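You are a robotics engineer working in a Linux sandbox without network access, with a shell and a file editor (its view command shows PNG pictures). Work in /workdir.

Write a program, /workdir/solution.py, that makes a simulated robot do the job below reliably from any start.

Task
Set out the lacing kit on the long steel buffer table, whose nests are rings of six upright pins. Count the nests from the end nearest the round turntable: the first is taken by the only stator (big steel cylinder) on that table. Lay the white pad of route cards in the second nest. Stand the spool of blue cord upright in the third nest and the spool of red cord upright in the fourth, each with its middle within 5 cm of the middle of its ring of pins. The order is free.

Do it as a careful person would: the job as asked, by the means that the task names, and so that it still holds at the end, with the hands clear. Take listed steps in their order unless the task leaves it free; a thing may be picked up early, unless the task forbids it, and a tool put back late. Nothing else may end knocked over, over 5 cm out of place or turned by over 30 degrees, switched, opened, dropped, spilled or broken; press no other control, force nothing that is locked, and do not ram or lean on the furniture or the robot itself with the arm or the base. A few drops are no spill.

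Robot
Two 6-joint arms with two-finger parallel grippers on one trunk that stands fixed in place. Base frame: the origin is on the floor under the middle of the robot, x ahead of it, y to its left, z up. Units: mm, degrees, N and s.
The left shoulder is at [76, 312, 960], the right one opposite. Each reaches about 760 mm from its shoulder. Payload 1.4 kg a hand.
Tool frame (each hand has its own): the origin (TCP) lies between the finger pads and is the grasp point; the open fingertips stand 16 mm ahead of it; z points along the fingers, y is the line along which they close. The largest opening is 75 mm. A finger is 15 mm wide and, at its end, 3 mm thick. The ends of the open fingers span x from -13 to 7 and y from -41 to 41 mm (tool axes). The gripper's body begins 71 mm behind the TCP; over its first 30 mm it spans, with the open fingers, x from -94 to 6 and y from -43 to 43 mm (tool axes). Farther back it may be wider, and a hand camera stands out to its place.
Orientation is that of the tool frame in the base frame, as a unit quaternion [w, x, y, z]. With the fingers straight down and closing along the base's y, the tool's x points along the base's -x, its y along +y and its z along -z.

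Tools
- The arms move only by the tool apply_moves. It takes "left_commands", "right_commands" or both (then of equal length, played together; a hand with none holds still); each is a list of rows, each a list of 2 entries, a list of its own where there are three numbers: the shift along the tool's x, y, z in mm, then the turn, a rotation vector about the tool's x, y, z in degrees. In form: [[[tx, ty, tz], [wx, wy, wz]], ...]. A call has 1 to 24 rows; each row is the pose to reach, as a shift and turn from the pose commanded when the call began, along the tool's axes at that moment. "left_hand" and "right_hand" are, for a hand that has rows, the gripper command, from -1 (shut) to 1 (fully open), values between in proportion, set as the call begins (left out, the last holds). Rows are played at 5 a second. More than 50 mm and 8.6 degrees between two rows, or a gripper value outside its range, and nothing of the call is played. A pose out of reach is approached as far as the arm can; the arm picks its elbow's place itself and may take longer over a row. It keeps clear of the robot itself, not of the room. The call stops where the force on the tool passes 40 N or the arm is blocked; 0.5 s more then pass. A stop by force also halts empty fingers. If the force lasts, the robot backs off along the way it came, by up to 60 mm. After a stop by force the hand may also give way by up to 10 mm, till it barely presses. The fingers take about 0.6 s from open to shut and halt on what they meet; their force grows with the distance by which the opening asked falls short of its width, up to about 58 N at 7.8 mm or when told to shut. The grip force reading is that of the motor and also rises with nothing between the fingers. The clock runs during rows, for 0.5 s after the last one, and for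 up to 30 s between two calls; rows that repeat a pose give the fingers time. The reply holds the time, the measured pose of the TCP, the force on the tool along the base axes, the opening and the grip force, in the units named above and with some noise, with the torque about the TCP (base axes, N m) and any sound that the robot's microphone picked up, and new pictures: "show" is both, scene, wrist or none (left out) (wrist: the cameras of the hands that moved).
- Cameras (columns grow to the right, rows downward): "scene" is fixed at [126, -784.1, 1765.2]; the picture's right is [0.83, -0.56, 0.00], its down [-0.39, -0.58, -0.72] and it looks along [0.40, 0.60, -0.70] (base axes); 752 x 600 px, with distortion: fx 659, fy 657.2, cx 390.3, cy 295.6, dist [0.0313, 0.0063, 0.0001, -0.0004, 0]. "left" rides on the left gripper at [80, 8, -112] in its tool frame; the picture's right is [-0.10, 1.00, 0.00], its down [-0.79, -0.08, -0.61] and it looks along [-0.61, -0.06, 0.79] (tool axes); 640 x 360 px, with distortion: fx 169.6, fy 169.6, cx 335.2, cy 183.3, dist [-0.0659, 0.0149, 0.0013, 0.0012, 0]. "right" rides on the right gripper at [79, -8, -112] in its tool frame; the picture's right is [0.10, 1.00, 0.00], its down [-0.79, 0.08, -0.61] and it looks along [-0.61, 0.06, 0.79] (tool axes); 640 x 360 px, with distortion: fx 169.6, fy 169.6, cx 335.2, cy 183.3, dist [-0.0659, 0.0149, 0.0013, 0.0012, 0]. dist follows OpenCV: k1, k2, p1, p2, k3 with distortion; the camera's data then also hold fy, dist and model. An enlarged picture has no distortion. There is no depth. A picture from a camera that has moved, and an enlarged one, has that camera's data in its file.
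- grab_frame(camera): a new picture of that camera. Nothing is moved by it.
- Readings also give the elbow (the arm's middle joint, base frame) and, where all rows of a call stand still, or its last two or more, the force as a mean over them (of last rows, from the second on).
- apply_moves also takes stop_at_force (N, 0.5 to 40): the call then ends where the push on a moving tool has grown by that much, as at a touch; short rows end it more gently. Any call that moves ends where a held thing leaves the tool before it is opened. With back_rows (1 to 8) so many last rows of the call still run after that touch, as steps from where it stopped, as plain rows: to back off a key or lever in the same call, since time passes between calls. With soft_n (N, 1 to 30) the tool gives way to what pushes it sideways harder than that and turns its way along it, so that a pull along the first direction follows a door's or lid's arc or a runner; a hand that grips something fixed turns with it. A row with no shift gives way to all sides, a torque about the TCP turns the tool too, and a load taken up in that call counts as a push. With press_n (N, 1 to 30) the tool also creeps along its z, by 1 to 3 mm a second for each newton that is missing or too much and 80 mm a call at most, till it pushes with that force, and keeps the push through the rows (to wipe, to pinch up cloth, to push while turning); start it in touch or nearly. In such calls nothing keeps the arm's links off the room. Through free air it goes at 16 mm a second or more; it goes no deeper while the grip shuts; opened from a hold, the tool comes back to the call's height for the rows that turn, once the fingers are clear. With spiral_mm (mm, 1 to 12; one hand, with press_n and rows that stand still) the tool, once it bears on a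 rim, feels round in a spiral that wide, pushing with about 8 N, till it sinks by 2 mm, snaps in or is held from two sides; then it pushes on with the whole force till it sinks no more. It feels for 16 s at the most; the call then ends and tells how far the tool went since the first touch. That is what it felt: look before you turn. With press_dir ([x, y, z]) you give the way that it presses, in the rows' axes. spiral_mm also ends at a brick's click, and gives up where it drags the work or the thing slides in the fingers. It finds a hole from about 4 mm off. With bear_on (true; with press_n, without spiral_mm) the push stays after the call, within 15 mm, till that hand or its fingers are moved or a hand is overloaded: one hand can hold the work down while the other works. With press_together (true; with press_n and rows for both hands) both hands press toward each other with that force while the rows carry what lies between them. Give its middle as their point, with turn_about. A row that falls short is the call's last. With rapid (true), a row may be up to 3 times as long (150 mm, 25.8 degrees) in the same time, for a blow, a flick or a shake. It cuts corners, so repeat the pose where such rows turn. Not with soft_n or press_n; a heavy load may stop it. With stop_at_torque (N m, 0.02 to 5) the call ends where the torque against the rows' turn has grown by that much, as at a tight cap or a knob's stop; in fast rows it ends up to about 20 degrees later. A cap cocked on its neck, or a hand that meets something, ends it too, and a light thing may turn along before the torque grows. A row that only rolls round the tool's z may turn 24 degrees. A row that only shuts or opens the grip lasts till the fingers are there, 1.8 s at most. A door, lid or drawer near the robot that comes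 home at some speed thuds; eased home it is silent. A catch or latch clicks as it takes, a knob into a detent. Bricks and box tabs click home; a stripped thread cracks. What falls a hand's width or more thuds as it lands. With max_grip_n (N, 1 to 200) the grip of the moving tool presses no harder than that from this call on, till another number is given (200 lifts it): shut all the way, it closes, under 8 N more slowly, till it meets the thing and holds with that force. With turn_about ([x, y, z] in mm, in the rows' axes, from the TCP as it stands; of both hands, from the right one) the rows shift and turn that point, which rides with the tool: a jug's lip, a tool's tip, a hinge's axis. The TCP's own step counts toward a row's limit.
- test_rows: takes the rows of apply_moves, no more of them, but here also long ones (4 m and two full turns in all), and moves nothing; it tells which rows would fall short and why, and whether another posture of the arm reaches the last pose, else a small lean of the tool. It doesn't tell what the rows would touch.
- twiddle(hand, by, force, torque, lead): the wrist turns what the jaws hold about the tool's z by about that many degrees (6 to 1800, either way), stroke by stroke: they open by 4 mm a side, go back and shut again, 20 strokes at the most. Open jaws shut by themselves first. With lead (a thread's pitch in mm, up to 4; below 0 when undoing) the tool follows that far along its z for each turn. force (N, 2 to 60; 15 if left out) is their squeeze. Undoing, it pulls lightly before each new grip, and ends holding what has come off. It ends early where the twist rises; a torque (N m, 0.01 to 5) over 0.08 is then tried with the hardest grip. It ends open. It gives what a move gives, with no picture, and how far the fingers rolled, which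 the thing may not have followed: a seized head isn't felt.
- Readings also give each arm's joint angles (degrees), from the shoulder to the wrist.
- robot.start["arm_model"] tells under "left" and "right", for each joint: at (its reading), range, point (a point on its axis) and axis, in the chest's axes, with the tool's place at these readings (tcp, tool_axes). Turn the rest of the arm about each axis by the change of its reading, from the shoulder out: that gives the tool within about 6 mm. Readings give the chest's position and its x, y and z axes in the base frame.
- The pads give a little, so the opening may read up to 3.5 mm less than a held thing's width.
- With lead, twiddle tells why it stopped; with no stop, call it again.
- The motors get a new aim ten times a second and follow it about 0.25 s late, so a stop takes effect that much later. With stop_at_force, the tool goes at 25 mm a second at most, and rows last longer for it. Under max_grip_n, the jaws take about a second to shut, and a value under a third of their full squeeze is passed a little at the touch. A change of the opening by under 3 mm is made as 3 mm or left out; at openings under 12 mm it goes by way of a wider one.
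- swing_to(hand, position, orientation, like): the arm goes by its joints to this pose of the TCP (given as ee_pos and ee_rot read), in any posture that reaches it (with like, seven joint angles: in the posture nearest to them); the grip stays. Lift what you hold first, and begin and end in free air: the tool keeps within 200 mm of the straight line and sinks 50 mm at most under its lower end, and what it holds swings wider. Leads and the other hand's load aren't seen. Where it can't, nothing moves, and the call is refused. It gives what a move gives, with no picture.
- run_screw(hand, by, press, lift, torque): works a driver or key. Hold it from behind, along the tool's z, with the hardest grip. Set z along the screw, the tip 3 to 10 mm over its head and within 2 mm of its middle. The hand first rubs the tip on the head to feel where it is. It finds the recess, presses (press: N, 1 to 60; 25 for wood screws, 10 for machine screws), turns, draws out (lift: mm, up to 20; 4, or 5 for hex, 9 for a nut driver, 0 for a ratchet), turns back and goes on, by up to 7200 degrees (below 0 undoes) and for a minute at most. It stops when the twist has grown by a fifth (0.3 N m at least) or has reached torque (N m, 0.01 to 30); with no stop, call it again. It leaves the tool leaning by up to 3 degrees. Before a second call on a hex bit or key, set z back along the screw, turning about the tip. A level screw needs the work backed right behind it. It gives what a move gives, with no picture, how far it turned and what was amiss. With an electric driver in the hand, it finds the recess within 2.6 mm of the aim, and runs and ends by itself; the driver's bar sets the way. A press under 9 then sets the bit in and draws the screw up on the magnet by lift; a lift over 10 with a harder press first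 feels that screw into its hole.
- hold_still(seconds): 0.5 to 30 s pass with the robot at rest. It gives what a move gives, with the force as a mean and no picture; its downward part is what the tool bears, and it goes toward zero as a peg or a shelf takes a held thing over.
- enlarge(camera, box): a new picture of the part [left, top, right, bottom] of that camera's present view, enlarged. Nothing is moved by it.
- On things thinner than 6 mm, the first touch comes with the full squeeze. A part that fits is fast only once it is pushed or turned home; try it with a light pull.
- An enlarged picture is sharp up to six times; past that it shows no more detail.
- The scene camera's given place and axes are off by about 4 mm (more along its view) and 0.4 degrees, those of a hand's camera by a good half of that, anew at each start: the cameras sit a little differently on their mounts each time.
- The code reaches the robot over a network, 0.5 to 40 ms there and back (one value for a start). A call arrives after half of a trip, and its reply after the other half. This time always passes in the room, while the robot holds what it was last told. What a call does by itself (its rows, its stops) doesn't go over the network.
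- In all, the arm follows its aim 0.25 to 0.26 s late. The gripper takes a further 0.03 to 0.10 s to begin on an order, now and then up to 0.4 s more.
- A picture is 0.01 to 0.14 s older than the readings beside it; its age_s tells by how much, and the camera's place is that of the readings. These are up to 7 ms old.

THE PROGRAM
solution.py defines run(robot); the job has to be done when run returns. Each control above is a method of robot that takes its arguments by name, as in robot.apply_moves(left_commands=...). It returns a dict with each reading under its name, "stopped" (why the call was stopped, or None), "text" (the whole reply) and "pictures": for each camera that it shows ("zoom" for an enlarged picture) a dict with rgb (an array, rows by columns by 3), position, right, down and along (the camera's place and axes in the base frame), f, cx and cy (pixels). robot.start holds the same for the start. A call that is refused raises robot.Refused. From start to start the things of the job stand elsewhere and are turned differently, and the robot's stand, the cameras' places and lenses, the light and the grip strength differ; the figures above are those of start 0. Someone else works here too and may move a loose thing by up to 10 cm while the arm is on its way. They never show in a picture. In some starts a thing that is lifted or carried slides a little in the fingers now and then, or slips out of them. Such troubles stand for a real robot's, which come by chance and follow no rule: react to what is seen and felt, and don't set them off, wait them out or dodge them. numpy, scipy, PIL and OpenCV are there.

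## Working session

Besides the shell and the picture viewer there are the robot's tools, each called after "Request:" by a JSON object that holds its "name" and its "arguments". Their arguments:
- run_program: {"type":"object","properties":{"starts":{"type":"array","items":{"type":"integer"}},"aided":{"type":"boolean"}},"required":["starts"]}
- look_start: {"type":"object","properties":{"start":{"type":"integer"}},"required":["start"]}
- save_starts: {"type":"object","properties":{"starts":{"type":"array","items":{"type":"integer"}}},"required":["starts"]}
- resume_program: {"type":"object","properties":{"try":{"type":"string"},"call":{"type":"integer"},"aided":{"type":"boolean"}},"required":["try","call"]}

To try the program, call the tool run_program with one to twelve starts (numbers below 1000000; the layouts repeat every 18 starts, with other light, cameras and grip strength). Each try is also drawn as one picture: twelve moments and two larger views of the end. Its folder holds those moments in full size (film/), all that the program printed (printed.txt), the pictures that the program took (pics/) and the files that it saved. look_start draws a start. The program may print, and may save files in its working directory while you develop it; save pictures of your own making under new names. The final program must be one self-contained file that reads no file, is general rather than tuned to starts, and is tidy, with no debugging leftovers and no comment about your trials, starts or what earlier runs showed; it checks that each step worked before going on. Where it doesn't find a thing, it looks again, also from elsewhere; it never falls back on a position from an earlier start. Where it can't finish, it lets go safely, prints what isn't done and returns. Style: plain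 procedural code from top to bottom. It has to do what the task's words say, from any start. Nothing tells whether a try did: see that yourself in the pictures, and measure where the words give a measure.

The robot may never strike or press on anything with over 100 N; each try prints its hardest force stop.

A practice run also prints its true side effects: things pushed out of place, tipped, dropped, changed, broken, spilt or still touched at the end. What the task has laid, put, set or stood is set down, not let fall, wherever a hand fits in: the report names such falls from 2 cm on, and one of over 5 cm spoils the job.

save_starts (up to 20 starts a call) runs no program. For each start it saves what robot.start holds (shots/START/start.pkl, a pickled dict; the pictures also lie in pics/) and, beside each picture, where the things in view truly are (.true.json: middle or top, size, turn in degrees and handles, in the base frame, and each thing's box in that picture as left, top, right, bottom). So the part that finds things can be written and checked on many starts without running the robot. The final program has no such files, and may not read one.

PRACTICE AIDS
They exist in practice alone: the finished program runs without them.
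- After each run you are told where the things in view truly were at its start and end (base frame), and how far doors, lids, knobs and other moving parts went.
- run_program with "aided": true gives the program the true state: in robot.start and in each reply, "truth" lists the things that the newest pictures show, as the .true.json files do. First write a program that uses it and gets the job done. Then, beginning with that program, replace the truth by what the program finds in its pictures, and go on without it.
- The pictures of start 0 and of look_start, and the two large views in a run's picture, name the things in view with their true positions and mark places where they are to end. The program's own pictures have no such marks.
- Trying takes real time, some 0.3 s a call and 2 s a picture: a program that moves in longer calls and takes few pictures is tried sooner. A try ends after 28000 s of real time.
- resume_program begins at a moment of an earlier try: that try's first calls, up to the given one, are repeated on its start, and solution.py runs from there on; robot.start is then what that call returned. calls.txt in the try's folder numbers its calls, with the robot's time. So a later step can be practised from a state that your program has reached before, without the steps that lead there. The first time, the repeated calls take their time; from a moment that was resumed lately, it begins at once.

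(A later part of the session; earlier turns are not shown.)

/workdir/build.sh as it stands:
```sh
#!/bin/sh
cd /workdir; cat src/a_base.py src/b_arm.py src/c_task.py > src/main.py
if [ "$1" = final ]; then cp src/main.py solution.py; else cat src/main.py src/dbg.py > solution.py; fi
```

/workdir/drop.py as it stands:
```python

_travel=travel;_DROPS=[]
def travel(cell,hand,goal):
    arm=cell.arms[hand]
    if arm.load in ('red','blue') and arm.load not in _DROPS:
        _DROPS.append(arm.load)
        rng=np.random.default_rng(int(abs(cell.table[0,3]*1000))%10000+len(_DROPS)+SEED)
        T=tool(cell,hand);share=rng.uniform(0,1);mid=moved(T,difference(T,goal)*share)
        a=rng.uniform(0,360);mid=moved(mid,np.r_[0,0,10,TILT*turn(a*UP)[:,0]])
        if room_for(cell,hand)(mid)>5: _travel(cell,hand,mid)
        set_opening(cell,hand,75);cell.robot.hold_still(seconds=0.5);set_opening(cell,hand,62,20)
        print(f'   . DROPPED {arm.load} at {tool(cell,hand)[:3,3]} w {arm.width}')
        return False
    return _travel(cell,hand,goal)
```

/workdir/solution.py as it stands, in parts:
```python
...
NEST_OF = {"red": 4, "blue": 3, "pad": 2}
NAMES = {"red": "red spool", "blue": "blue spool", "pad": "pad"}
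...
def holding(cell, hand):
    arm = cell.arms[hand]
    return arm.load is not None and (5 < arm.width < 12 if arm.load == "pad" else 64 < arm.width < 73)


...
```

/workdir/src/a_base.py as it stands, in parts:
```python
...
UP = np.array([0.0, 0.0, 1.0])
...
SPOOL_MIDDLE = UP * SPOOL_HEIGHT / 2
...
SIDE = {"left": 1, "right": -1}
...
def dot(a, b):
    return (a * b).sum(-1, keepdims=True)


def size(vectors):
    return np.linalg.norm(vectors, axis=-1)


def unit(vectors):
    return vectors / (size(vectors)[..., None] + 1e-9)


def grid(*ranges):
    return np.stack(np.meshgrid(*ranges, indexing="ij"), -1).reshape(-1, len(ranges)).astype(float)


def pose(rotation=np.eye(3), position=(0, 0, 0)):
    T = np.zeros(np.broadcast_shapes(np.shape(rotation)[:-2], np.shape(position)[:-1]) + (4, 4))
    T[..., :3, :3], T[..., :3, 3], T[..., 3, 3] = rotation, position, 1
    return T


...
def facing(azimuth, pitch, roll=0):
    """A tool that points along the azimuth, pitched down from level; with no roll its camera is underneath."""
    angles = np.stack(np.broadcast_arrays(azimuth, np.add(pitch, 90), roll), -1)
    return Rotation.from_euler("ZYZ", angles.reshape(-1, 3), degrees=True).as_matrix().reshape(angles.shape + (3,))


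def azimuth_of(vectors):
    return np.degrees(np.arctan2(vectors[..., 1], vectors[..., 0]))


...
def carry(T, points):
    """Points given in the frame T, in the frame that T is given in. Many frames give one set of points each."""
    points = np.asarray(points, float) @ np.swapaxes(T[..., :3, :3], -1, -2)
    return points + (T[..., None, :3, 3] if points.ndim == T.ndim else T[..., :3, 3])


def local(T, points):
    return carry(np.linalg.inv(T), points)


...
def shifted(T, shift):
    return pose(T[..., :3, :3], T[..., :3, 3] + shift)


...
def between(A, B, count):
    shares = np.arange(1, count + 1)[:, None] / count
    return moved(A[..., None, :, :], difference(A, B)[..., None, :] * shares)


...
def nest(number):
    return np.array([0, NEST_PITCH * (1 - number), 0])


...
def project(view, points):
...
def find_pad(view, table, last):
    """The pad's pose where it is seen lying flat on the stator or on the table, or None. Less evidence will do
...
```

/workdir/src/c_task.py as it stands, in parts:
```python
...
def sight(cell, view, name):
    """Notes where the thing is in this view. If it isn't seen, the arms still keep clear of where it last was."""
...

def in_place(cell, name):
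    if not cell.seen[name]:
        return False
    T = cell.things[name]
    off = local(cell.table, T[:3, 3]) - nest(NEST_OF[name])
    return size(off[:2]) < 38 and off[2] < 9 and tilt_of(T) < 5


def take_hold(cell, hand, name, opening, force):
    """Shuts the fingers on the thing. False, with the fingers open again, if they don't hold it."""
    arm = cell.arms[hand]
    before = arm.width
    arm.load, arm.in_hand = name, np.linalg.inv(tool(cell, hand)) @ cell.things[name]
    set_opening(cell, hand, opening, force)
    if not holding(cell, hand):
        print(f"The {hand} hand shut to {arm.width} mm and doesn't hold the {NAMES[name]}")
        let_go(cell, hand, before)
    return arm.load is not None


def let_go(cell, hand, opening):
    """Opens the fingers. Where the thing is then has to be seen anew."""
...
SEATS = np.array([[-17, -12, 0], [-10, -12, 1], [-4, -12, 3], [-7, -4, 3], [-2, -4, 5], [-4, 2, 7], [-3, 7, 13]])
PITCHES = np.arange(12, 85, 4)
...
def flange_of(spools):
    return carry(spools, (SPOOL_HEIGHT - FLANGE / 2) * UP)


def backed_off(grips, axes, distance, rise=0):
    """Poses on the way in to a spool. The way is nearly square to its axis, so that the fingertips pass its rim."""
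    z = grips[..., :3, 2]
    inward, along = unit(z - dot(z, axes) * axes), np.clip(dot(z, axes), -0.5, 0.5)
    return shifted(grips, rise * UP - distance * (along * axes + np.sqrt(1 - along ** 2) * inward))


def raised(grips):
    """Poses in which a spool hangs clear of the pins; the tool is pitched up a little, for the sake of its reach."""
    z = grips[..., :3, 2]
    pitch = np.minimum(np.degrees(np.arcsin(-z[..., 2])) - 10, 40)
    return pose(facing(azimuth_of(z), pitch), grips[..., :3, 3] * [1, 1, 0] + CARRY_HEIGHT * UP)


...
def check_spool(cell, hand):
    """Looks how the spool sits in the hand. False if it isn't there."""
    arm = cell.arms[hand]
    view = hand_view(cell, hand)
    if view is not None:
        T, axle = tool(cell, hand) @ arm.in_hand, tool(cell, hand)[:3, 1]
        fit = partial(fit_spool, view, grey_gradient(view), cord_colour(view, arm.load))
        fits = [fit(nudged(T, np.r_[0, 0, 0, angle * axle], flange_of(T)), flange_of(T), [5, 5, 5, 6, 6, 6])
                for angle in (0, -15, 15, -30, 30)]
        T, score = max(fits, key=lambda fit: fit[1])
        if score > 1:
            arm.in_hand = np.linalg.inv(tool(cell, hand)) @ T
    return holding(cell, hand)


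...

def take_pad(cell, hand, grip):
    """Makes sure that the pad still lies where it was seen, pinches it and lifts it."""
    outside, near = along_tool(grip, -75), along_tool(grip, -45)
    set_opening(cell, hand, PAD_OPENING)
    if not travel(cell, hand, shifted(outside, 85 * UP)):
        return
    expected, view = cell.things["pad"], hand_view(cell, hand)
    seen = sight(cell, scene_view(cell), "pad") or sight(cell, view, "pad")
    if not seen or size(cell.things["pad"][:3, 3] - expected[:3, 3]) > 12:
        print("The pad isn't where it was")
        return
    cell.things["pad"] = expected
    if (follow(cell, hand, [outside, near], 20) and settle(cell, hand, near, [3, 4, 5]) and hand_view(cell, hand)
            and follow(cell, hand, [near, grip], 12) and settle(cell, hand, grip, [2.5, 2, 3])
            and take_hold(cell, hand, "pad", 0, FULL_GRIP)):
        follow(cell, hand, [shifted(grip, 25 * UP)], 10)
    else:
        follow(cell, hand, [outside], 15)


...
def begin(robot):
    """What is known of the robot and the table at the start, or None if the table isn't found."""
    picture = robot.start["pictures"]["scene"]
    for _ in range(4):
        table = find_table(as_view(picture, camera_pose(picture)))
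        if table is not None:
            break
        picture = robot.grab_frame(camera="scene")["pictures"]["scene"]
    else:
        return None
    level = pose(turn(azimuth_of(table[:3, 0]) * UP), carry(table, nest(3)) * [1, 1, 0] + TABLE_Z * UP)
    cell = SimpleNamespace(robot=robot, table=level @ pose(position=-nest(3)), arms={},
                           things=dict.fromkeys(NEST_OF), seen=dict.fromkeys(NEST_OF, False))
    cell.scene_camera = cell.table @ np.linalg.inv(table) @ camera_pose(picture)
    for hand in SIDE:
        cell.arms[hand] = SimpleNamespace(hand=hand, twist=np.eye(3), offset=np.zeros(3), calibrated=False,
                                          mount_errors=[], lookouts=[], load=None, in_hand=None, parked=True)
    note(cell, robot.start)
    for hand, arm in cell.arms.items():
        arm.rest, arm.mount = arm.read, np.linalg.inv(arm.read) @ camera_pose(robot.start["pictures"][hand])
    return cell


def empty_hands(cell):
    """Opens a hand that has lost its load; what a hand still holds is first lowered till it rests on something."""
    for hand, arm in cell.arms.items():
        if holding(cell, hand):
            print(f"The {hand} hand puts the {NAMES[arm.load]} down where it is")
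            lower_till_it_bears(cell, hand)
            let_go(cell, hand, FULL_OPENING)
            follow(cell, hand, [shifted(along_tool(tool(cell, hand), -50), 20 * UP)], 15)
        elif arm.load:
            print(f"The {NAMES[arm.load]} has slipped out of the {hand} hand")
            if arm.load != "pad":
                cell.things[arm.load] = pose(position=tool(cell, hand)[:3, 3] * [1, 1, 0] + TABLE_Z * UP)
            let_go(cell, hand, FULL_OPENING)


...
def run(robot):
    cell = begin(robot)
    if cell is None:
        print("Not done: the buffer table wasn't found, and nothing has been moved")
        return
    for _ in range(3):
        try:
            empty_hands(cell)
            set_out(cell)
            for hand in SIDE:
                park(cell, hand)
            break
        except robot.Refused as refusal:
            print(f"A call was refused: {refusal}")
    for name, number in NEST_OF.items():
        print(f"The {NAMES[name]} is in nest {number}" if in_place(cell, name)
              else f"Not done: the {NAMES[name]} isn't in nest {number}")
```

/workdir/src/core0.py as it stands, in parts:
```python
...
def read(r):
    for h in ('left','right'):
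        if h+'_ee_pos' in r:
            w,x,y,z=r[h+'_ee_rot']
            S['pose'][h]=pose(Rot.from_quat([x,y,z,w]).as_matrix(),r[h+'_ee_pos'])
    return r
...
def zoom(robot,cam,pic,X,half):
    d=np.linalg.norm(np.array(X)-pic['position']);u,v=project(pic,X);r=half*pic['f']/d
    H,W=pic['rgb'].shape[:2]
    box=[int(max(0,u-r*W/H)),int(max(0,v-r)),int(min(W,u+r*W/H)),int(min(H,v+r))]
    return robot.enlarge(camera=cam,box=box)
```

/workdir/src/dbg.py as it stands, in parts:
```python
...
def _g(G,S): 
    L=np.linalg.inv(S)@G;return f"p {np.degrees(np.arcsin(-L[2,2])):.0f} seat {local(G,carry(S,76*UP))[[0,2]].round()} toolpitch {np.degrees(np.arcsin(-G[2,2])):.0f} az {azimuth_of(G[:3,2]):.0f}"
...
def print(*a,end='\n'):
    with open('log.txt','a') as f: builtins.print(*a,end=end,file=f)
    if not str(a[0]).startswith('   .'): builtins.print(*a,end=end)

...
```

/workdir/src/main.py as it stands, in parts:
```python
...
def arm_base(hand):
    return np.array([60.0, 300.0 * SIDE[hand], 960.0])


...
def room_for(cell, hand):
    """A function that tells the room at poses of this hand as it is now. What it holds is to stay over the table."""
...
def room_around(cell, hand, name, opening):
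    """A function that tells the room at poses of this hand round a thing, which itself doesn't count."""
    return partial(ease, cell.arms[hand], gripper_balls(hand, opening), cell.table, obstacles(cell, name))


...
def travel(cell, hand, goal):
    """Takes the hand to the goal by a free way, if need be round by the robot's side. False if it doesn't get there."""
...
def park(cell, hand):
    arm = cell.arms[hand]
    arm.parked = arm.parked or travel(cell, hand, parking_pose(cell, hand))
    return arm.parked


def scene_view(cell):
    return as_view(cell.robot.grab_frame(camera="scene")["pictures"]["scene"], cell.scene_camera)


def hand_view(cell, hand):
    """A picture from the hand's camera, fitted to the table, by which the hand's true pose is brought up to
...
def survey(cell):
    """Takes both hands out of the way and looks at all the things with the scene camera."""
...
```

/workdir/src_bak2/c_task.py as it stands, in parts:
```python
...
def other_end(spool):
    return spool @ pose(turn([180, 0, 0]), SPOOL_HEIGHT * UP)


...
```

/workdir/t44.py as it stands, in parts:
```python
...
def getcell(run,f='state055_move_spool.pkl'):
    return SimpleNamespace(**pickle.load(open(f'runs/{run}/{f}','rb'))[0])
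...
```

```bash
cd /workdir && python - <<'EOF'
p='/workdir/src/c_task.py';s=open(p).read()
s=s.replace('''def take_pad(cell, hand, grip):''','''def pad_unmoved(cell, view):
    last = cell.things["pad"]
    T = None if view is None else find_pad(view, cell.table, last)
    return T is not None and size(T[:3, 3] - last[:3, 3]) < 10


def take_pad(cell, hand, grip):''')
s=s.replace('''    expected, view = cell.things["pad"], hand_view(cell, hand)
    seen = sight(cell, scene_view(cell), "pad") or sight(cell, view, "pad")
    if not seen or size(cell.things["pad"][:3, 3] - expected[:3, 3]) > 12:
        print("The pad isn't where it was")
        return
    cell.things["pad"] = expected
''','''    view = hand_view(cell, hand)
    if not (pad_unmoved(cell, scene_view(cell)) or pad_unmoved(cell, view)):
        print("The pad isn't where it was")
        return
''')
open(p,'w').write(s)
EOF
./build.sh
cat > t45.py <<'EOF'
exec(open('t44.py').read())
cell=getcell('038_start70','state057_move_pad.pkl')
S0=cell.things['blue']
for S in (S0,other_end(S0)):
  for hand in SIDE:
    spools=S[None];seats=SEATS
    offset, side, seat = grid(range(-84, 85, 6), [1, -1], range(len(seats))).T
    seat = seats[seat.astype(int)]
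    flanges = flange_of(spools)[:, None, None]
    z = facing(azimuth_of(flanges - arm_base(hand)) + offset, PITCHES[:, None])[..., 2]
    axes = np.broadcast_to(spools[:, None, None, :3, 2], z.shape)
    y = side[:, None] * unit(np.cross(axes, z));x = np.cross(y, z)
    grips = pose(np.stack([x, y, z], -1), flanges - seat[:, :1] * x - seat[:, 1:2] * z)
    ok = (dot(axes, z) < np.where(dot(axes, x) < 0, 0.72, 0.15))[...,0]
    room_at=room_around(cell,hand,'blue',75);r=np.where(ok,room_at(grips),-99)
    print(hand,'flange',local(cell.table,flanges[0,0,0])-nest(2),'best at grip',r.max().round(1),'with x rule',np.where(x[...,2]<0.15,r,-99).max().round(1))
    for i in np.argsort(-r.ravel())[:6]:
        G=grips.reshape(-1,4,4)[i];A=axes.reshape(-1,3)[i]
        print('  ',_g(G,S) if 0 else '',f'pitch {np.degrees(np.arcsin(-G[2,2])):.0f} az {azimuth_of(G[:3,2]):.0f} xz {G[2,0]:.2f} seat',local(G,flanges[0,0,0])[[0,2]],'room',r.ravel()[i].round(1),room_at(np.array([backed_off(G,A,d) for d in(20,40,60)]+[backed_off(G,A,70,45),shifted(G,30*UP),*between(shifted(G,30*UP),raised(G),2)])))
EOF
python t45.py
```

```text
left flange [ 50.9 -21.1  32.8] best at grip 7.9 with x rule 7.6
    pitch 64 az -41 xz 0.23 seat [-3.  7.] room 7.9 [  2.1 -13.1 -19.7 -52.5 -12.6 -25.9 -28.2]
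    pitch 64 az -35 xz 0.19 seat [-3.  7.] room 7.7 [  9.    2.8 -16.3 -45.   -6.4 -19.7 -19.7]
    pitch 68 az -11 xz 0.03 seat [-3.  7.] room 7.6 [  1.6 -14.  -20.3 -54.7 -13.9 -19.2  -4.3]
    pitch 68 az -5 xz -0.01 seat [-3.  7.] room 7.3 [  1.3 -14.4 -20.6 -55.3 -14.2 -20.7  -4.9]
    pitch 60 az -47 xz 0.30 seat [-3.  7.] room 7.3 [ 10.1   4.  -15.8 -42.6  -4.8 -28.9 -38.3]
    pitch 64 az -29 xz 0.15 seat [-3.  7.] room 7.1 [ 14.7   8.8   2.1 -38.9  -1.4 -14.8 -13. ]
right flange [ 50.9 -21.1  32.8] best at grip -0.2 with x rule -0.2
    pitch 20 az 38 xz -0.30 seat [-17. -12.] room -0.2 [-12.8  -4.9  -7.8   9.4 -12.  -30.3 -43.2]
    pitch 24 az 44 xz -0.41 seat [-3.  7.] room -0.3 [  1.9   7.5  -9.4  18.2 -14.2 -31.8 -43.2]
    pitch 12 az -4 xz 0.01 seat [-2. -4.] room -0.5 [-20.3 -20.1 -12.2 -11.3 -10.9 -49.5 -82.7]
    pitch 16 az 2 xz 0.04 seat [-7. -4.] room -0.7 [-19.5 -21.6 -14.3 -13.7 -12.  -52.2 -85. ]
    pitch 20 az 32 xz -0.25 seat [-4.  2.] room -0.9 [ -5.    0.2 -12.7   4.3 -13.1 -27.8 -35.6]
    pitch 16 az 32 xz -0.21 seat [ -4. -12.] room -0.9 [-19.8  -8.   -6.8   1.  -11.6 -25.9 -34.3]
left flange [ 41.7 -94.5  32.8] best at grip -0.0 with x rule -0.0
    pitch 56 az 35 xz -0.33 seat [-7. -4.] room -0.0 [ -9.8 -17.  -24.1 -62.1 -20.5 -63.1 -89.5]
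    pitch 68 az 5 xz -0.07 seat [ -4. -12.] room -0.0 [ -5.7 -12.2 -19.5 -59.7 -20.3 -40.5 -33.2]
    pitch 68 az -1 xz -0.03 seat [-4.  2.] room -0.1 [ -6.9 -13.2 -20.4 -61.7 -21.1 -35.8 -23.4]
    pitch 56 az 11 xz 0.14 seat [-4.  2.] room -0.1 [ -2.8  -6.4 -11.  -48.6 -19.6 -36.9 -33.9]
    pitch 24 az 41 xz -0.37 seat [-17. -12.] room -0.1 [ -9.9 -20.8 -32.9 -39.4  -0.1  12.1 -26.2]
    pitch 32 az 41 xz -0.43 seat [-4.  2.] room -0.2 [ -8.5 -17.4 -27.  -32.   -0.2 -10.7 -48. ]
right flange [ 41.7 -94.5  32.8] best at grip -0.0 with x rule -0.0
    pitch 28 az 70 xz -0.79 seat [-2. -4.] room -0.0 [ -5.9  -3.8   0.1 -21.4 -16.3 -31.5 -44.4]
    pitch 36 az 40 xz 0.43 seat [-17. -12.] room -0.1 [ -0.2  -0.4  -0.5  -0.6  -0.1 -40.8 -65.4]
    pitch 36 az 40 xz -0.43 seat [-7. -4.] room -0.2 [-13.3 -11.1  -5.6  -1.3 -16.7 -37.6 -52. ]
    pitch 32 az 64 xz -0.71 seat [-4.  2.] room -0.2 [ -9.9  -5.9  -1.5 -19.1 -17.2 -34.2 -47.9]
    pitch 36 az 16 xz 0.19 seat [-17. -12.] room -0.3 [ -1.8  -3.4  -5.2  -6.1  -2.5 -53.9 -87.6]
    pitch 32 az 52 xz 0.56 seat [-3.  7.] room -0.3 [ -0.1  -8.6 -14.4   0.5  -0.3 -14.6 -30.7]
```

```bash
cd /workdir && ls runs | tail -50 | tr '\n' ' '; for r in runs/03[2367]* runs/029* runs/030*; do echo $r $(ls $r/pics | tr '\n' ' ' | cut -c1-200); done; cat mkres.py; tail -3 runs/031_start61/calls.txt; ls runs/031_start61/*.pkl | grep state
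```

```text
026_start49 026_start52 027_start11 027_start14 027_start38 027_start41 027_start44 027_start47 027_start50 027_start53 028_start1 028_start10 028_start15 028_start3 028_start5 028_start9 029_start1 030_start1 031_start54 031_start55 031_start56 031_start57 031_start58 031_start59 031_start60 031_start61 031_start62 031_start63 031_start64 031_start65 032_start57 033_start61 034_start57 034_start64 035_start38 035_start58 035_start61 035_start63 038_start66 038_start67 038_start68 038_start69 038_start70 038_start71 038_start72 038_start73 038_start74 038_start75 038_start76 038_start77 runs/032_start57 025_right.json 025_right.png 027_right.json 027_right.png 037_right.json 037_right.png 042_right.json 042_right.png
runs/033_start61 031_right.json 031_right.png
runs/029_start1 094_scene.json 094_scene.png 097_left.json 097_left.png 101_left.json 101_left.png 104_scene.json 104_scene.png
runs/030_start1 095_scene.json 095_scene.png 098_left.json 098_left.png 101_left.json 101_left.png 104_left.json 104_left.png 115_left.json 115_left.png 117_left.json 117_left.png 122_left.json 122_left.png 127_right
import sys,base64,glob
f=glob.glob(f'runs/{sys.argv[1]}/state{int(sys.argv[2]):03d}_*.pkl')[0];print(f)
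s=open('src/main.py').read()+open('src/dbg.py').read()+f'''
import base64
def run(robot):
    d,args=pickle.loads(base64.b64decode({base64.b64encode(open(f,'rb').read())!r}))
    cell=SimpleNamespace(**d);cell.robot=_R(robot);_CALLS[0]={int(sys.argv[2])}
    dev(cell,*args)
'''+open(sys.argv[3]).read()
open('solution.py','w').write(s)
77 141.0 s apply_moves
78 146.4 s apply_moves
79 146.5 s grab_frame
runs/031_start61/state001_move_spool.pkl
runs/031_start61/state021_stand_spool.pkl
runs/031_start61/state025_move_spool.pkl
runs/031_start61/state030_move_spool.pkl
runs/031_start61/state045_stand_spool.pkl
runs/031_start61/state056_move_pad.pkl
runs/031_start61/state067_lay_pad.pkl
```

```bash
cd /workdir && cat > d5.py <<'EOF'
def dev(cell,*args):
    survey(cell)
    S=cell.things['red'];hand='right'
    for az in (0,-35):
        c=carry(S,SPOOL_MIDDLE);a=azimuth_of(c-arm_base(hand))+az
        T=pose(facing(a,38),c+UP*0)@pose(position=-carry(cell.arms[hand].mount,200*unit(np.array([0.,-0.55,1]))))
        T=shifted(T,UP*25)
        print(room_for(cell,hand)(T))
        travel(cell,hand,T);v=hand_view(cell,hand)
        q=project(v,c[None])[0];h=int(0.62*78*v.focal[0]/size(v.eye-c)*1.5)
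        r=cell.robot.enlarge(camera=hand,box=[int(q[0]-h),max(0,int(q[1]-h)),int(q[0]+h),int(q[1]+h)])
    park(cell,hand)
    v=scene_view(cell);q=project(v,c[None])[0];h=40
    cell.robot.enlarge(camera='scene',box=[int(q[0]-h),max(0,int(q[1]-h)),int(q[0]+h),int(q[1]+h)])
EOF
python mkres.py 031_start61 30 d5.py
```

```text
runs/031_start61/state030_move_spool.pkl
```

Request:
{"name": "resume_program", "arguments": {"try": "031_start61", "call": 30}}

```text
start 61: the program ran to its end; ended at 70 s after 10 calls; force stops 0; side effects: spool was dropped, not set down; picture: runs/039_start61/film.png
truly, at the start (base frame, mm): lacing cord spool middle [577.0, -162.0, 1039.0], turned 8.0 degrees; buffer table fourth nest top [532.0, -500.0, 1000.0], turned 90.0 degrees; lacing cord spool middle [501.0, 51.0, 1039.0], turned 50.0 degrees; buffer table third nest top [532.0, -195.0, 1000.0], turned 90.0 degrees; pad of route cards middle [530.0, 350.0, 1210.0], turned 90.0 degrees; buffer table second nest top [532.0, 110.0, 1000.0], turned 90.0 degrees; stator middle [532.0, 415.0, 1152.0], turned 78.0 degrees
truly, at the end (base frame, mm): lacing cord spool middle [542.0, -421.0, 1039.0], turned -38.0 degrees; buffer table fourth nest top [532.0, -500.0, 1000.0], turned 90.0 degrees; lacing cord spool middle [501.0, 51.0, 1039.0], turned 50.0 degrees; buffer table third nest top [532.0, -195.0, 1000.0], turned 90.0 degrees; pad of route cards middle [530.0, 350.0, 1210.0], turned 90.0 degrees; buffer table second nest top [532.0, 110.0, 1000.0], turned 90.0 degrees; stator middle [532.0, 415.0, 1152.0], turned 78.0 degrees; lacing cord spool middle [532.0, -769.0, 1039.0], turned 90.0 degrees
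-2.8961300178607416
The right arm stopped: it fell short
-45.289595920259764
```

```bash
cd /workdir && python mkres.py 031_start61 1 d5.py
```

```text
runs/031_start61/state001_move_spool.pkl
```

Request:
{"name": "resume_program", "arguments": {"try": "031_start61", "call": 1}}

```text
start 61: the program ran to its end; ended at 20 s after 10 calls; force stops 0; side effects: none; picture: runs/040_start61/film.png
truly, at the start (base frame, mm): lacing cord spool middle [577.0, -162.0, 1039.0], turned 8.0 degrees; buffer table fourth nest top [532.0, -500.0, 1000.0], turned 90.0 degrees; lacing cord spool middle [501.0, 51.0, 1039.0], turned 50.0 degrees; buffer table third nest top [532.0, -195.0, 1000.0], turned 90.0 degrees; pad of route cards middle [530.0, 350.0, 1210.0], turned 90.0 degrees; buffer table second nest top [532.0, 110.0, 1000.0], turned 90.0 degrees; stator middle [532.0, 415.0, 1152.0], turned 78.0 degrees
truly, at the end (base frame, mm): lacing cord spool middle [577.0, -162.0, 1039.0], turned 8.0 degrees; buffer table fourth nest top [532.0, -500.0, 1000.0], turned 90.0 degrees; lacing cord spool middle [501.0, 51.0, 1039.0], turned 50.0 degrees; buffer table third nest top [532.0, -195.0, 1000.0], turned 90.0 degrees; pad of route cards middle [530.0, 350.0, 1210.0], turned 90.0 degrees; buffer table second nest top [532.0, 110.0, 1000.0], turned 90.0 degrees; stator middle [532.0, 415.0, 1152.0], turned 78.0 degrees; lacing cord spool middle [532.0, -769.0, 1039.0], turned 90.0 degrees
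27.818155040895657
-14.431529117673971
```

```bash
cd /workdir && cat runs/031_start61/printed.txt; grep -v "follow\|plan_route\|  . text\|hand_view" runs/031_start61/log.txt | cut -c1-170 | head -50; ls runs/039_start61/pics runs/040_start61/pics
```

```text
The right hand takes the red spool from [ 574. -166.] to [ 530. -504.]
The right arm stopped: stopped in row 16 (right hand): the held thing left the tool; the commanded pose is now the measured one
The red spool has slipped out of the right hand
The right hand takes the red spool from [ 477. -454.] to [ 530. -504.]
The red spool isn't where it was
The right hand takes the blue spool from [499.  46.] to [ 530. -199.]
The left hand takes the pad from [ 532.  345. 1210.]
The red spool is in nest 4
The blue spool is in nest 3
The pad is in nest 2
   . find red [ 575.2 -166.9  999.8] tilt 0 yaw -0 rel [45.3 32.3 -0.2]
   . find blue [498.8  47.  999.1] tilt 0 yaw 0 rel [-31.2 -58.8  -0.9]
   . find pad [ 532.3  344.9 1209.8] tilt 0 yaw 90 rel [  2.  -65.9 209.8]
   . move_spool at call 1
   . plan_spool right merit 23.0 take p 44 seat [-10. -12.] toolpitch 44 az 20 -> [ 529.6 -504.2] p 44 seat [-10. -12.] toolpitch 44 az -23
   . find red [ 574.4 -166.2  998.7] tilt 0 yaw -0 rel [44.5 33.  -1.3]
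   . plan_spool right merit 23.0 take p 44 seat [-10. -12.] toolpitch 44 az 21 -> [ 529.6 -504.2] p 44 seat [-10. -12.] toolpitch 44 az -23
The right hand takes the red spool from [ 574. -166.] to [ 530. -504.]
   . find red [ 574.6 -165.9  998.6] tilt 0 yaw 0 rel [44.7 33.3 -1.4]
   . find red [ 575.2 -166.   998.2] tilt 0 yaw 0 rel [45.4 33.3 -1.8]
   . find red [ 575.  -165.8  998.7] tilt 0 yaw 0 rel [45.1 33.4 -1.3]
   . take_hold True w 67.3 f 16.4 at [ 578.7 -164.1 1059.2] inhand [46.8  0.2 40.5]
   . stand_spool at call 21
The right arm stopped: stopped in row 16 (right hand): the held thing left the tool; the commanded pose is now the measured one
The red spool has slipped out of the right hand
   . find red [ 477.2 -454.3 1000. ] tilt 0 yaw -0 rel [-52.4  49.9   0. ]
   . find blue [498.6  47.4 998.7] tilt 0 yaw 0 rel [-31.4 -58.4  -1.3]
   . find pad [ 532.2  344.3 1210. ] tilt 0 yaw 90 rel [  1.9 -66.5 210. ]
   . move_spool at call 25
   . plan_spool right merit 22.0 take p 40 seat [-10. -12.] toolpitch 40 az -62 -> [ 529.6 -504.2] p 40 seat [-10. -12.] toolpitch 40 az -29
The right hand takes the red spool from [ 477. -454.] to [ 530. -504.]
   . find red [ 526.1 -536.2  997.7] tilt 0 yaw 0 rel [ -3.5 -32.   -2.3]
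The red spool isn't where it was
   . find red [ 526.5 -535.7 1000.8] tilt 0 yaw -0 rel [ -3.1 -31.5   0.8]
   . find blue [499.1  46.5 999.4] tilt 0 yaw -0 rel [-31.  -59.3  -0.6]
   . find pad [ 531.8  345.3 1209.5] tilt 0 yaw 90 rel [  1.6 -65.5 209.5]
   . move_spool at call 30
   . plan_spool right merit 19.4 take p 32 seat [ -4. -12.] toolpitch 32 az 50 -> [ 529.9 -199.2] p 32 seat [-10. -12.] toolpitch 32 az -30
The right hand takes the blue spool from [499.  46.] to [ 530. -199.]
   . find blue [498.5  45.9 999.9] tilt 0 yaw 0 rel [-31.5 -59.9  -0.1]
   . find blue [499.8  47.7 998.3] tilt 0 yaw -0 rel [-30.3 -58.2  -1.7]
   . find blue [499.9  48.9 997.8] tilt 0 yaw 0 rel [-30.1 -56.9  -2.2]
   . take_hold True w 68.1 f 15.7 at [ 504.1   54.  1065.5] inhand [57.6 -0.8 31. ]
   . stand_spool at call 45
   . check_spool True flange [ -1.6   0.9 -12.4] [ 533.5 -195.2 1086.8] tilt 10 yaw -81
   . check_spool True flange [ -1.5   0.5 -12.3] [ 526.4 -199.9 1022.1] tilt 1 yaw -83
   . lower_onto_table True [ 0.6  0.4 -0.6]
   . find blue [ 528.9 -197.6  998.9] tilt 0 yaw -0 rel [-0.9  1.6 -1.1]
   . find red [ 526.7 -535.8 1001. ] tilt 0 yaw -0 rel [ -3.  -31.6   1. ]
   . find blue [ 531.  -199.7  999.6] tilt 0 yaw -0 rel [ 1.1 -0.5 -0.4]
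   . find pad [ 532.2  345.2 1209.6] tilt 0 yaw 90 rel [  1.9 -65.6 209.6]
   . move_pad at call 56
The left hand takes the pad from [ 532.  345. 1210.]
   . find pad [ 539.4  340.8 1209.2] tilt 0 yaw 90 rel [  9.1 -70.  209.2]
   . take_hold True w 8.7 f 54.5 at [ 493.6  287.1 1213.1] inhand [-41.6  -1.1  56.8]
   . lay_pad at call 67
   . lower_onto_table True [ 0.2  0.3 -4.2]
   . find pad [ 526.8  110.5 1004.2] tilt 0 yaw 43 rel [-3.3  4.7  4.2]
   . find red [ 526.6 -535.8 1001. ] tilt 0 yaw 0 rel [ -3.  -31.6   1. ]
   . find blue [ 530.9 -199.6  999.6] tilt 0 yaw 0 rel [ 1.  -0.4 -0.4]
runs/039_start61/pics:
041_scene.json
041_scene.png
042_scene.json
042_scene.png
045_right.json
045_right.png
046_zoom.json
046_zoom.png
048_right.json
048_right.png
050_zoom.json
050_zoom.png
052_scene.json
052_scene.png
053_zoom.json
053_zoom.png

runs/040_start61/pics:
001_scene.json
001_scene.png
002_scene.json
002_scene.png
005_right.json
005_right.png
006_zoom.json
006_zoom.png
008_right.json
008_right.png
010_zoom.json
010_zoom.png
012_scene.json
012_scene.png
013_zoom.json
013_zoom.png
```

```bash
cd /workdir && for f in $(grep -l "slipped out\|left the tool" runs/*/printed.txt); do echo $f $(grep -h "takes the\|slipped out\|left the tool" $f | sed -E 's/.*takes the (red|blue|pad).*/\1/; s/.*row ([0-9]+).*left the tool.*/[LEFT@\1]/; s/.*slipped out.*/SLIP/' | tr '\n' ' '); done; ls runs | wc -l; cat t28.py
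```

```text
runs/009_start5/printed.txt [LEFT@1]
runs/010_start5/printed.txt [LEFT@1]
runs/011_start5/printed.txt [LEFT@6]
runs/012_start2/printed.txt red [LEFT@7] SLIP red blue blue pad
runs/013_start14/printed.txt red [LEFT@7] SLIP
runs/013_start2/printed.txt red [LEFT@12] SLIP
runs/020_start11/printed.txt red [LEFT@7] SLIP red SLIP red [LEFT@7] SLIP red SLIP
runs/020_start14/printed.txt red red [LEFT@12] SLIP red [LEFT@7] SLIP red red red red red red red red red red red red [LEFT@12] SLIP red [LEFT@7] SLIP red red red red red red red red red red
runs/020_start5/printed.txt red blue [LEFT@6] SLIP blue red blue [LEFT@6] SLIP blue
runs/020_start8/printed.txt red blue [LEFT@7] SLIP blue [LEFT@7] SLIP blue blue blue red blue [LEFT@7] SLIP blue [LEFT@7] SLIP blue blue blue
runs/023_start11/printed.txt red [LEFT@7] red [LEFT@2]
runs/024_start20/printed.txt red red blue [LEFT@8] SLIP blue blue pad
runs/028_start1/printed.txt red SLIP red blue blue SLIP blue [LEFT@4] SLIP blue pad
runs/028_start10/printed.txt red red SLIP red red red red red red red red blue SLIP blue blue [LEFT@16] SLIP pad
runs/028_start15/printed.txt red SLIP blue SLIP blue blue blue blue blue blue blue blue
runs/028_start3/printed.txt red SLIP
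runs/028_start5/printed.txt red SLIP red red red red red red blue [LEFT@9] SLIP blue pad
runs/028_start9/printed.txt red SLIP red blue [LEFT@8] SLIP blue SLIP blue blue blue blue blue blue blue
runs/031_start61/printed.txt red [LEFT@16] SLIP red blue pad
runs/031_start63/printed.txt red [LEFT@7] SLIP red blue [LEFT@18] SLIP blue pad
runs/033_start61/printed.txt [LEFT@15]
runs/035_start61/printed.txt red red blue [LEFT@3] SLIP blue pad
runs/038_start66/printed.txt red [LEFT@8] SLIP red blue blue pad
runs/038_start69/printed.txt red blue [LEFT@8] SLIP blue blue pad
runs/038_start70/printed.txt red blue [LEFT@8] SLIP
102
import re,glob,sys
import numpy as np
np.set_printoptions(suppress=True,precision=0,linewidth=200)
def vec(s): return np.array([float(x) for x in s.split()])
for pre in sys.argv[1:]:
  for run in sorted(glob.glob(f'runs/{pre}*')):
    out=[];cur=None
    for l in open(run+'/log.txt'):
        m=re.search(r'plan_spool (\w+) merit ([\d.-]+) take p (\d+) seat \[(.*?)\]',l)
        if m: seat=vec(m[4]);p=m[3];h=m[1][0]
        if 'take_hold True' in l and ' w 6' in l: cur=[f'{h}p{p}',seat];out.append(cur)
        m=re.search(r'check_spool (\w+) flange \[(.*?)\].*tilt (\d+)',l)
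        if m and cur: cur.append(f"{(vec(m[2])[[0,2]]-cur[1]).round()}t{m[3]}")
        m=re.search(r'stopped in row (\d+).*left the tool',l)
        if m and cur and 'arm stopped' in l: cur.append(f'OUT@{m[1]}'+('carry' if carry else 'lift'))
        if 'take_hold' in l: carry=False
        if 'stand_spool' in l: carry=True
    big=any('OUT' in str(c) or any(np.hypot(*vec(x[1:x.index(']')]))>8 for x in c[2:] if x[0]=='[') for c in out)
    if big: print(run[5:],' | '.join(' '.join(str(x) for x in c) for c in out))
    else: print(run[5:],'-')
```

```bash
cd /workdir && python - <<'EOF'
import cv2,numpy as np,glob
ims=[cv2.resize(cv2.imread(f),(480,480)) for r in('040','039') for f in sorted(glob.glob(f'runs/{r}_start61/pics/*zoom.png'))]
cv2.imwrite('pics/a.png',np.vstack([np.hstack(ims[:3]),np.hstack(ims[3:])]))
EOF
```

```text
(no output)
```

View /workdir/pics/a.png

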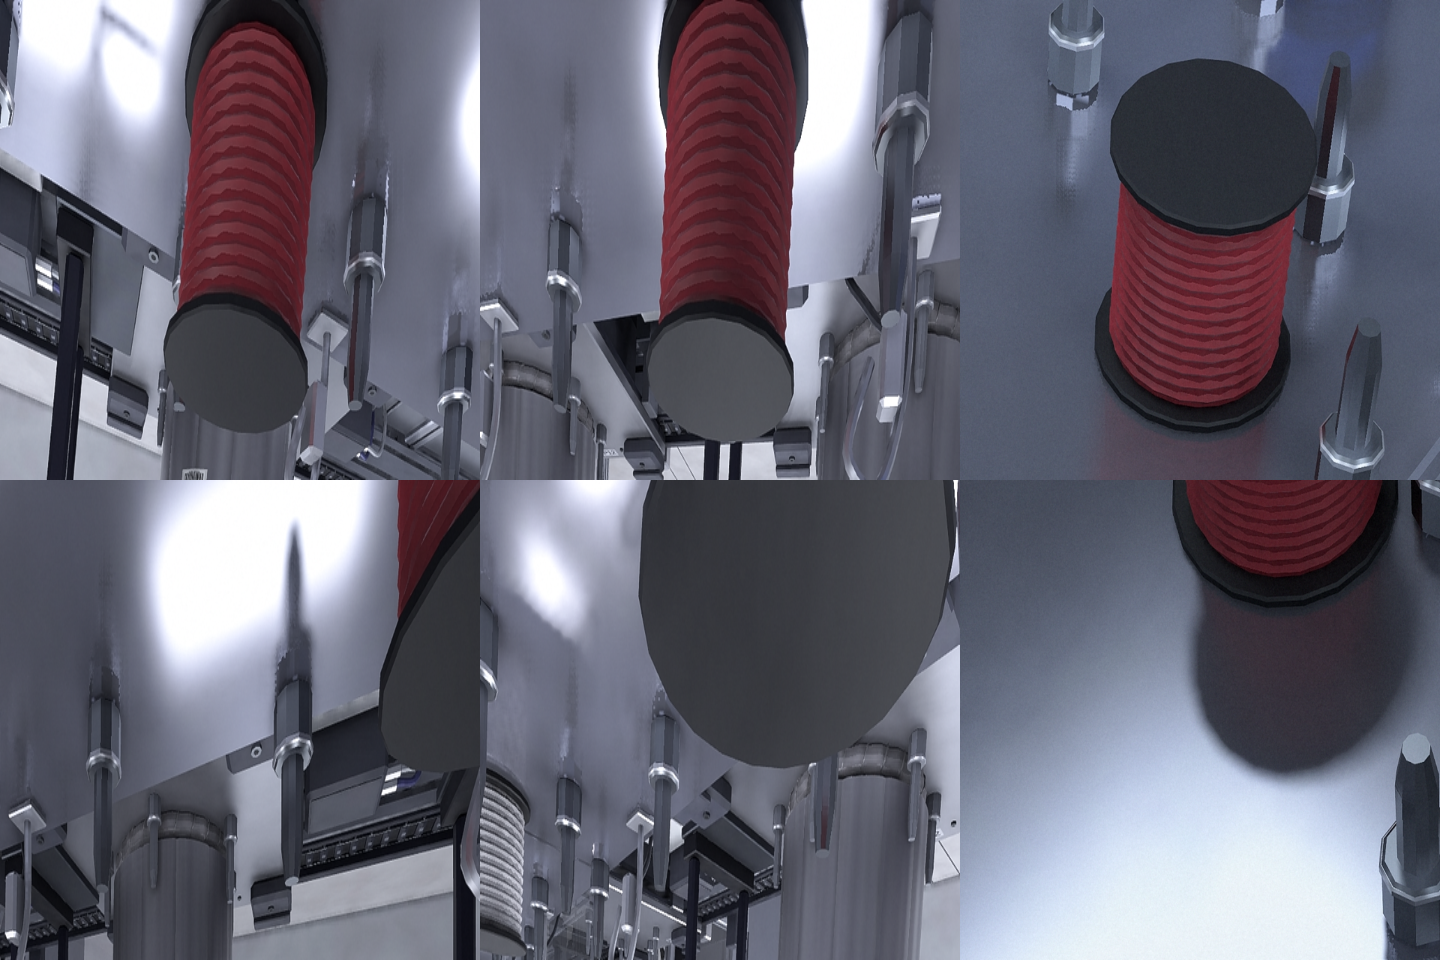

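```bash
cd /workdir && python - <<'EOF'
p='/workdir/src/c_task.py';s=open(p).read()
s=s.replace('''def in_place(cell, name):
    if not cell.seen[name]:
        return False
''','''def in_place(cell, name):
    """Whether the thing is seen in its nest. One that has fallen there has still to be taken up and set down."""
    if not cell.seen[name] or name in cell.dropped:
        return False
''')
s=s.replace('''    if not holding(cell, hand):
        print(f"The {hand} hand shut to {arm.width} mm and doesn't hold the {NAMES[name]}")
        let_go(cell, hand, before)
    return arm.load is not None
''','''    if not holding(cell, hand):
        print(f"The {hand} hand shut to {arm.width} mm and doesn't hold the {NAMES[name]}")
        let_go(cell, hand, before)
        return False
    cell.dropped.discard(name)
    return True
''')
s=s.replace('''things=dict.fromkeys(NEST_OF), seen=dict.fromkeys(NEST_OF, False))''','''things=dict.fromkeys(NEST_OF), seen=dict.fromkeys(NEST_OF, False), dropped=set())''')
s=s.replace('''    for hand, arm in cell.arms.items():
        if holding(cell, hand):
            print(f"The {hand} hand puts''','''    for hand, arm in cell.arms.items():
        if not arm.load:
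            continue
        cell.dropped.add(arm.load)
        if holding(cell, hand):
            print(f"The {hand} hand puts''')
s=s.replace('''        elif arm.load:
            print(f"The {NAMES[arm.load]} has slipped''','''        else:
            print(f"The {NAMES[arm.load]} has slipped''')
s=s.replace('''else f"Not done: the {NAMES[name]} isn't in nest {number}")''','''else f"Not done: the {NAMES[name]} hasn't been set down in nest {number}")''')
open(p,'w').write(s)
EOF
./build.sh; (echo "SEED=1;TILT=0"; cat drop.py) >> solution.py
```

```text
(no output)
```

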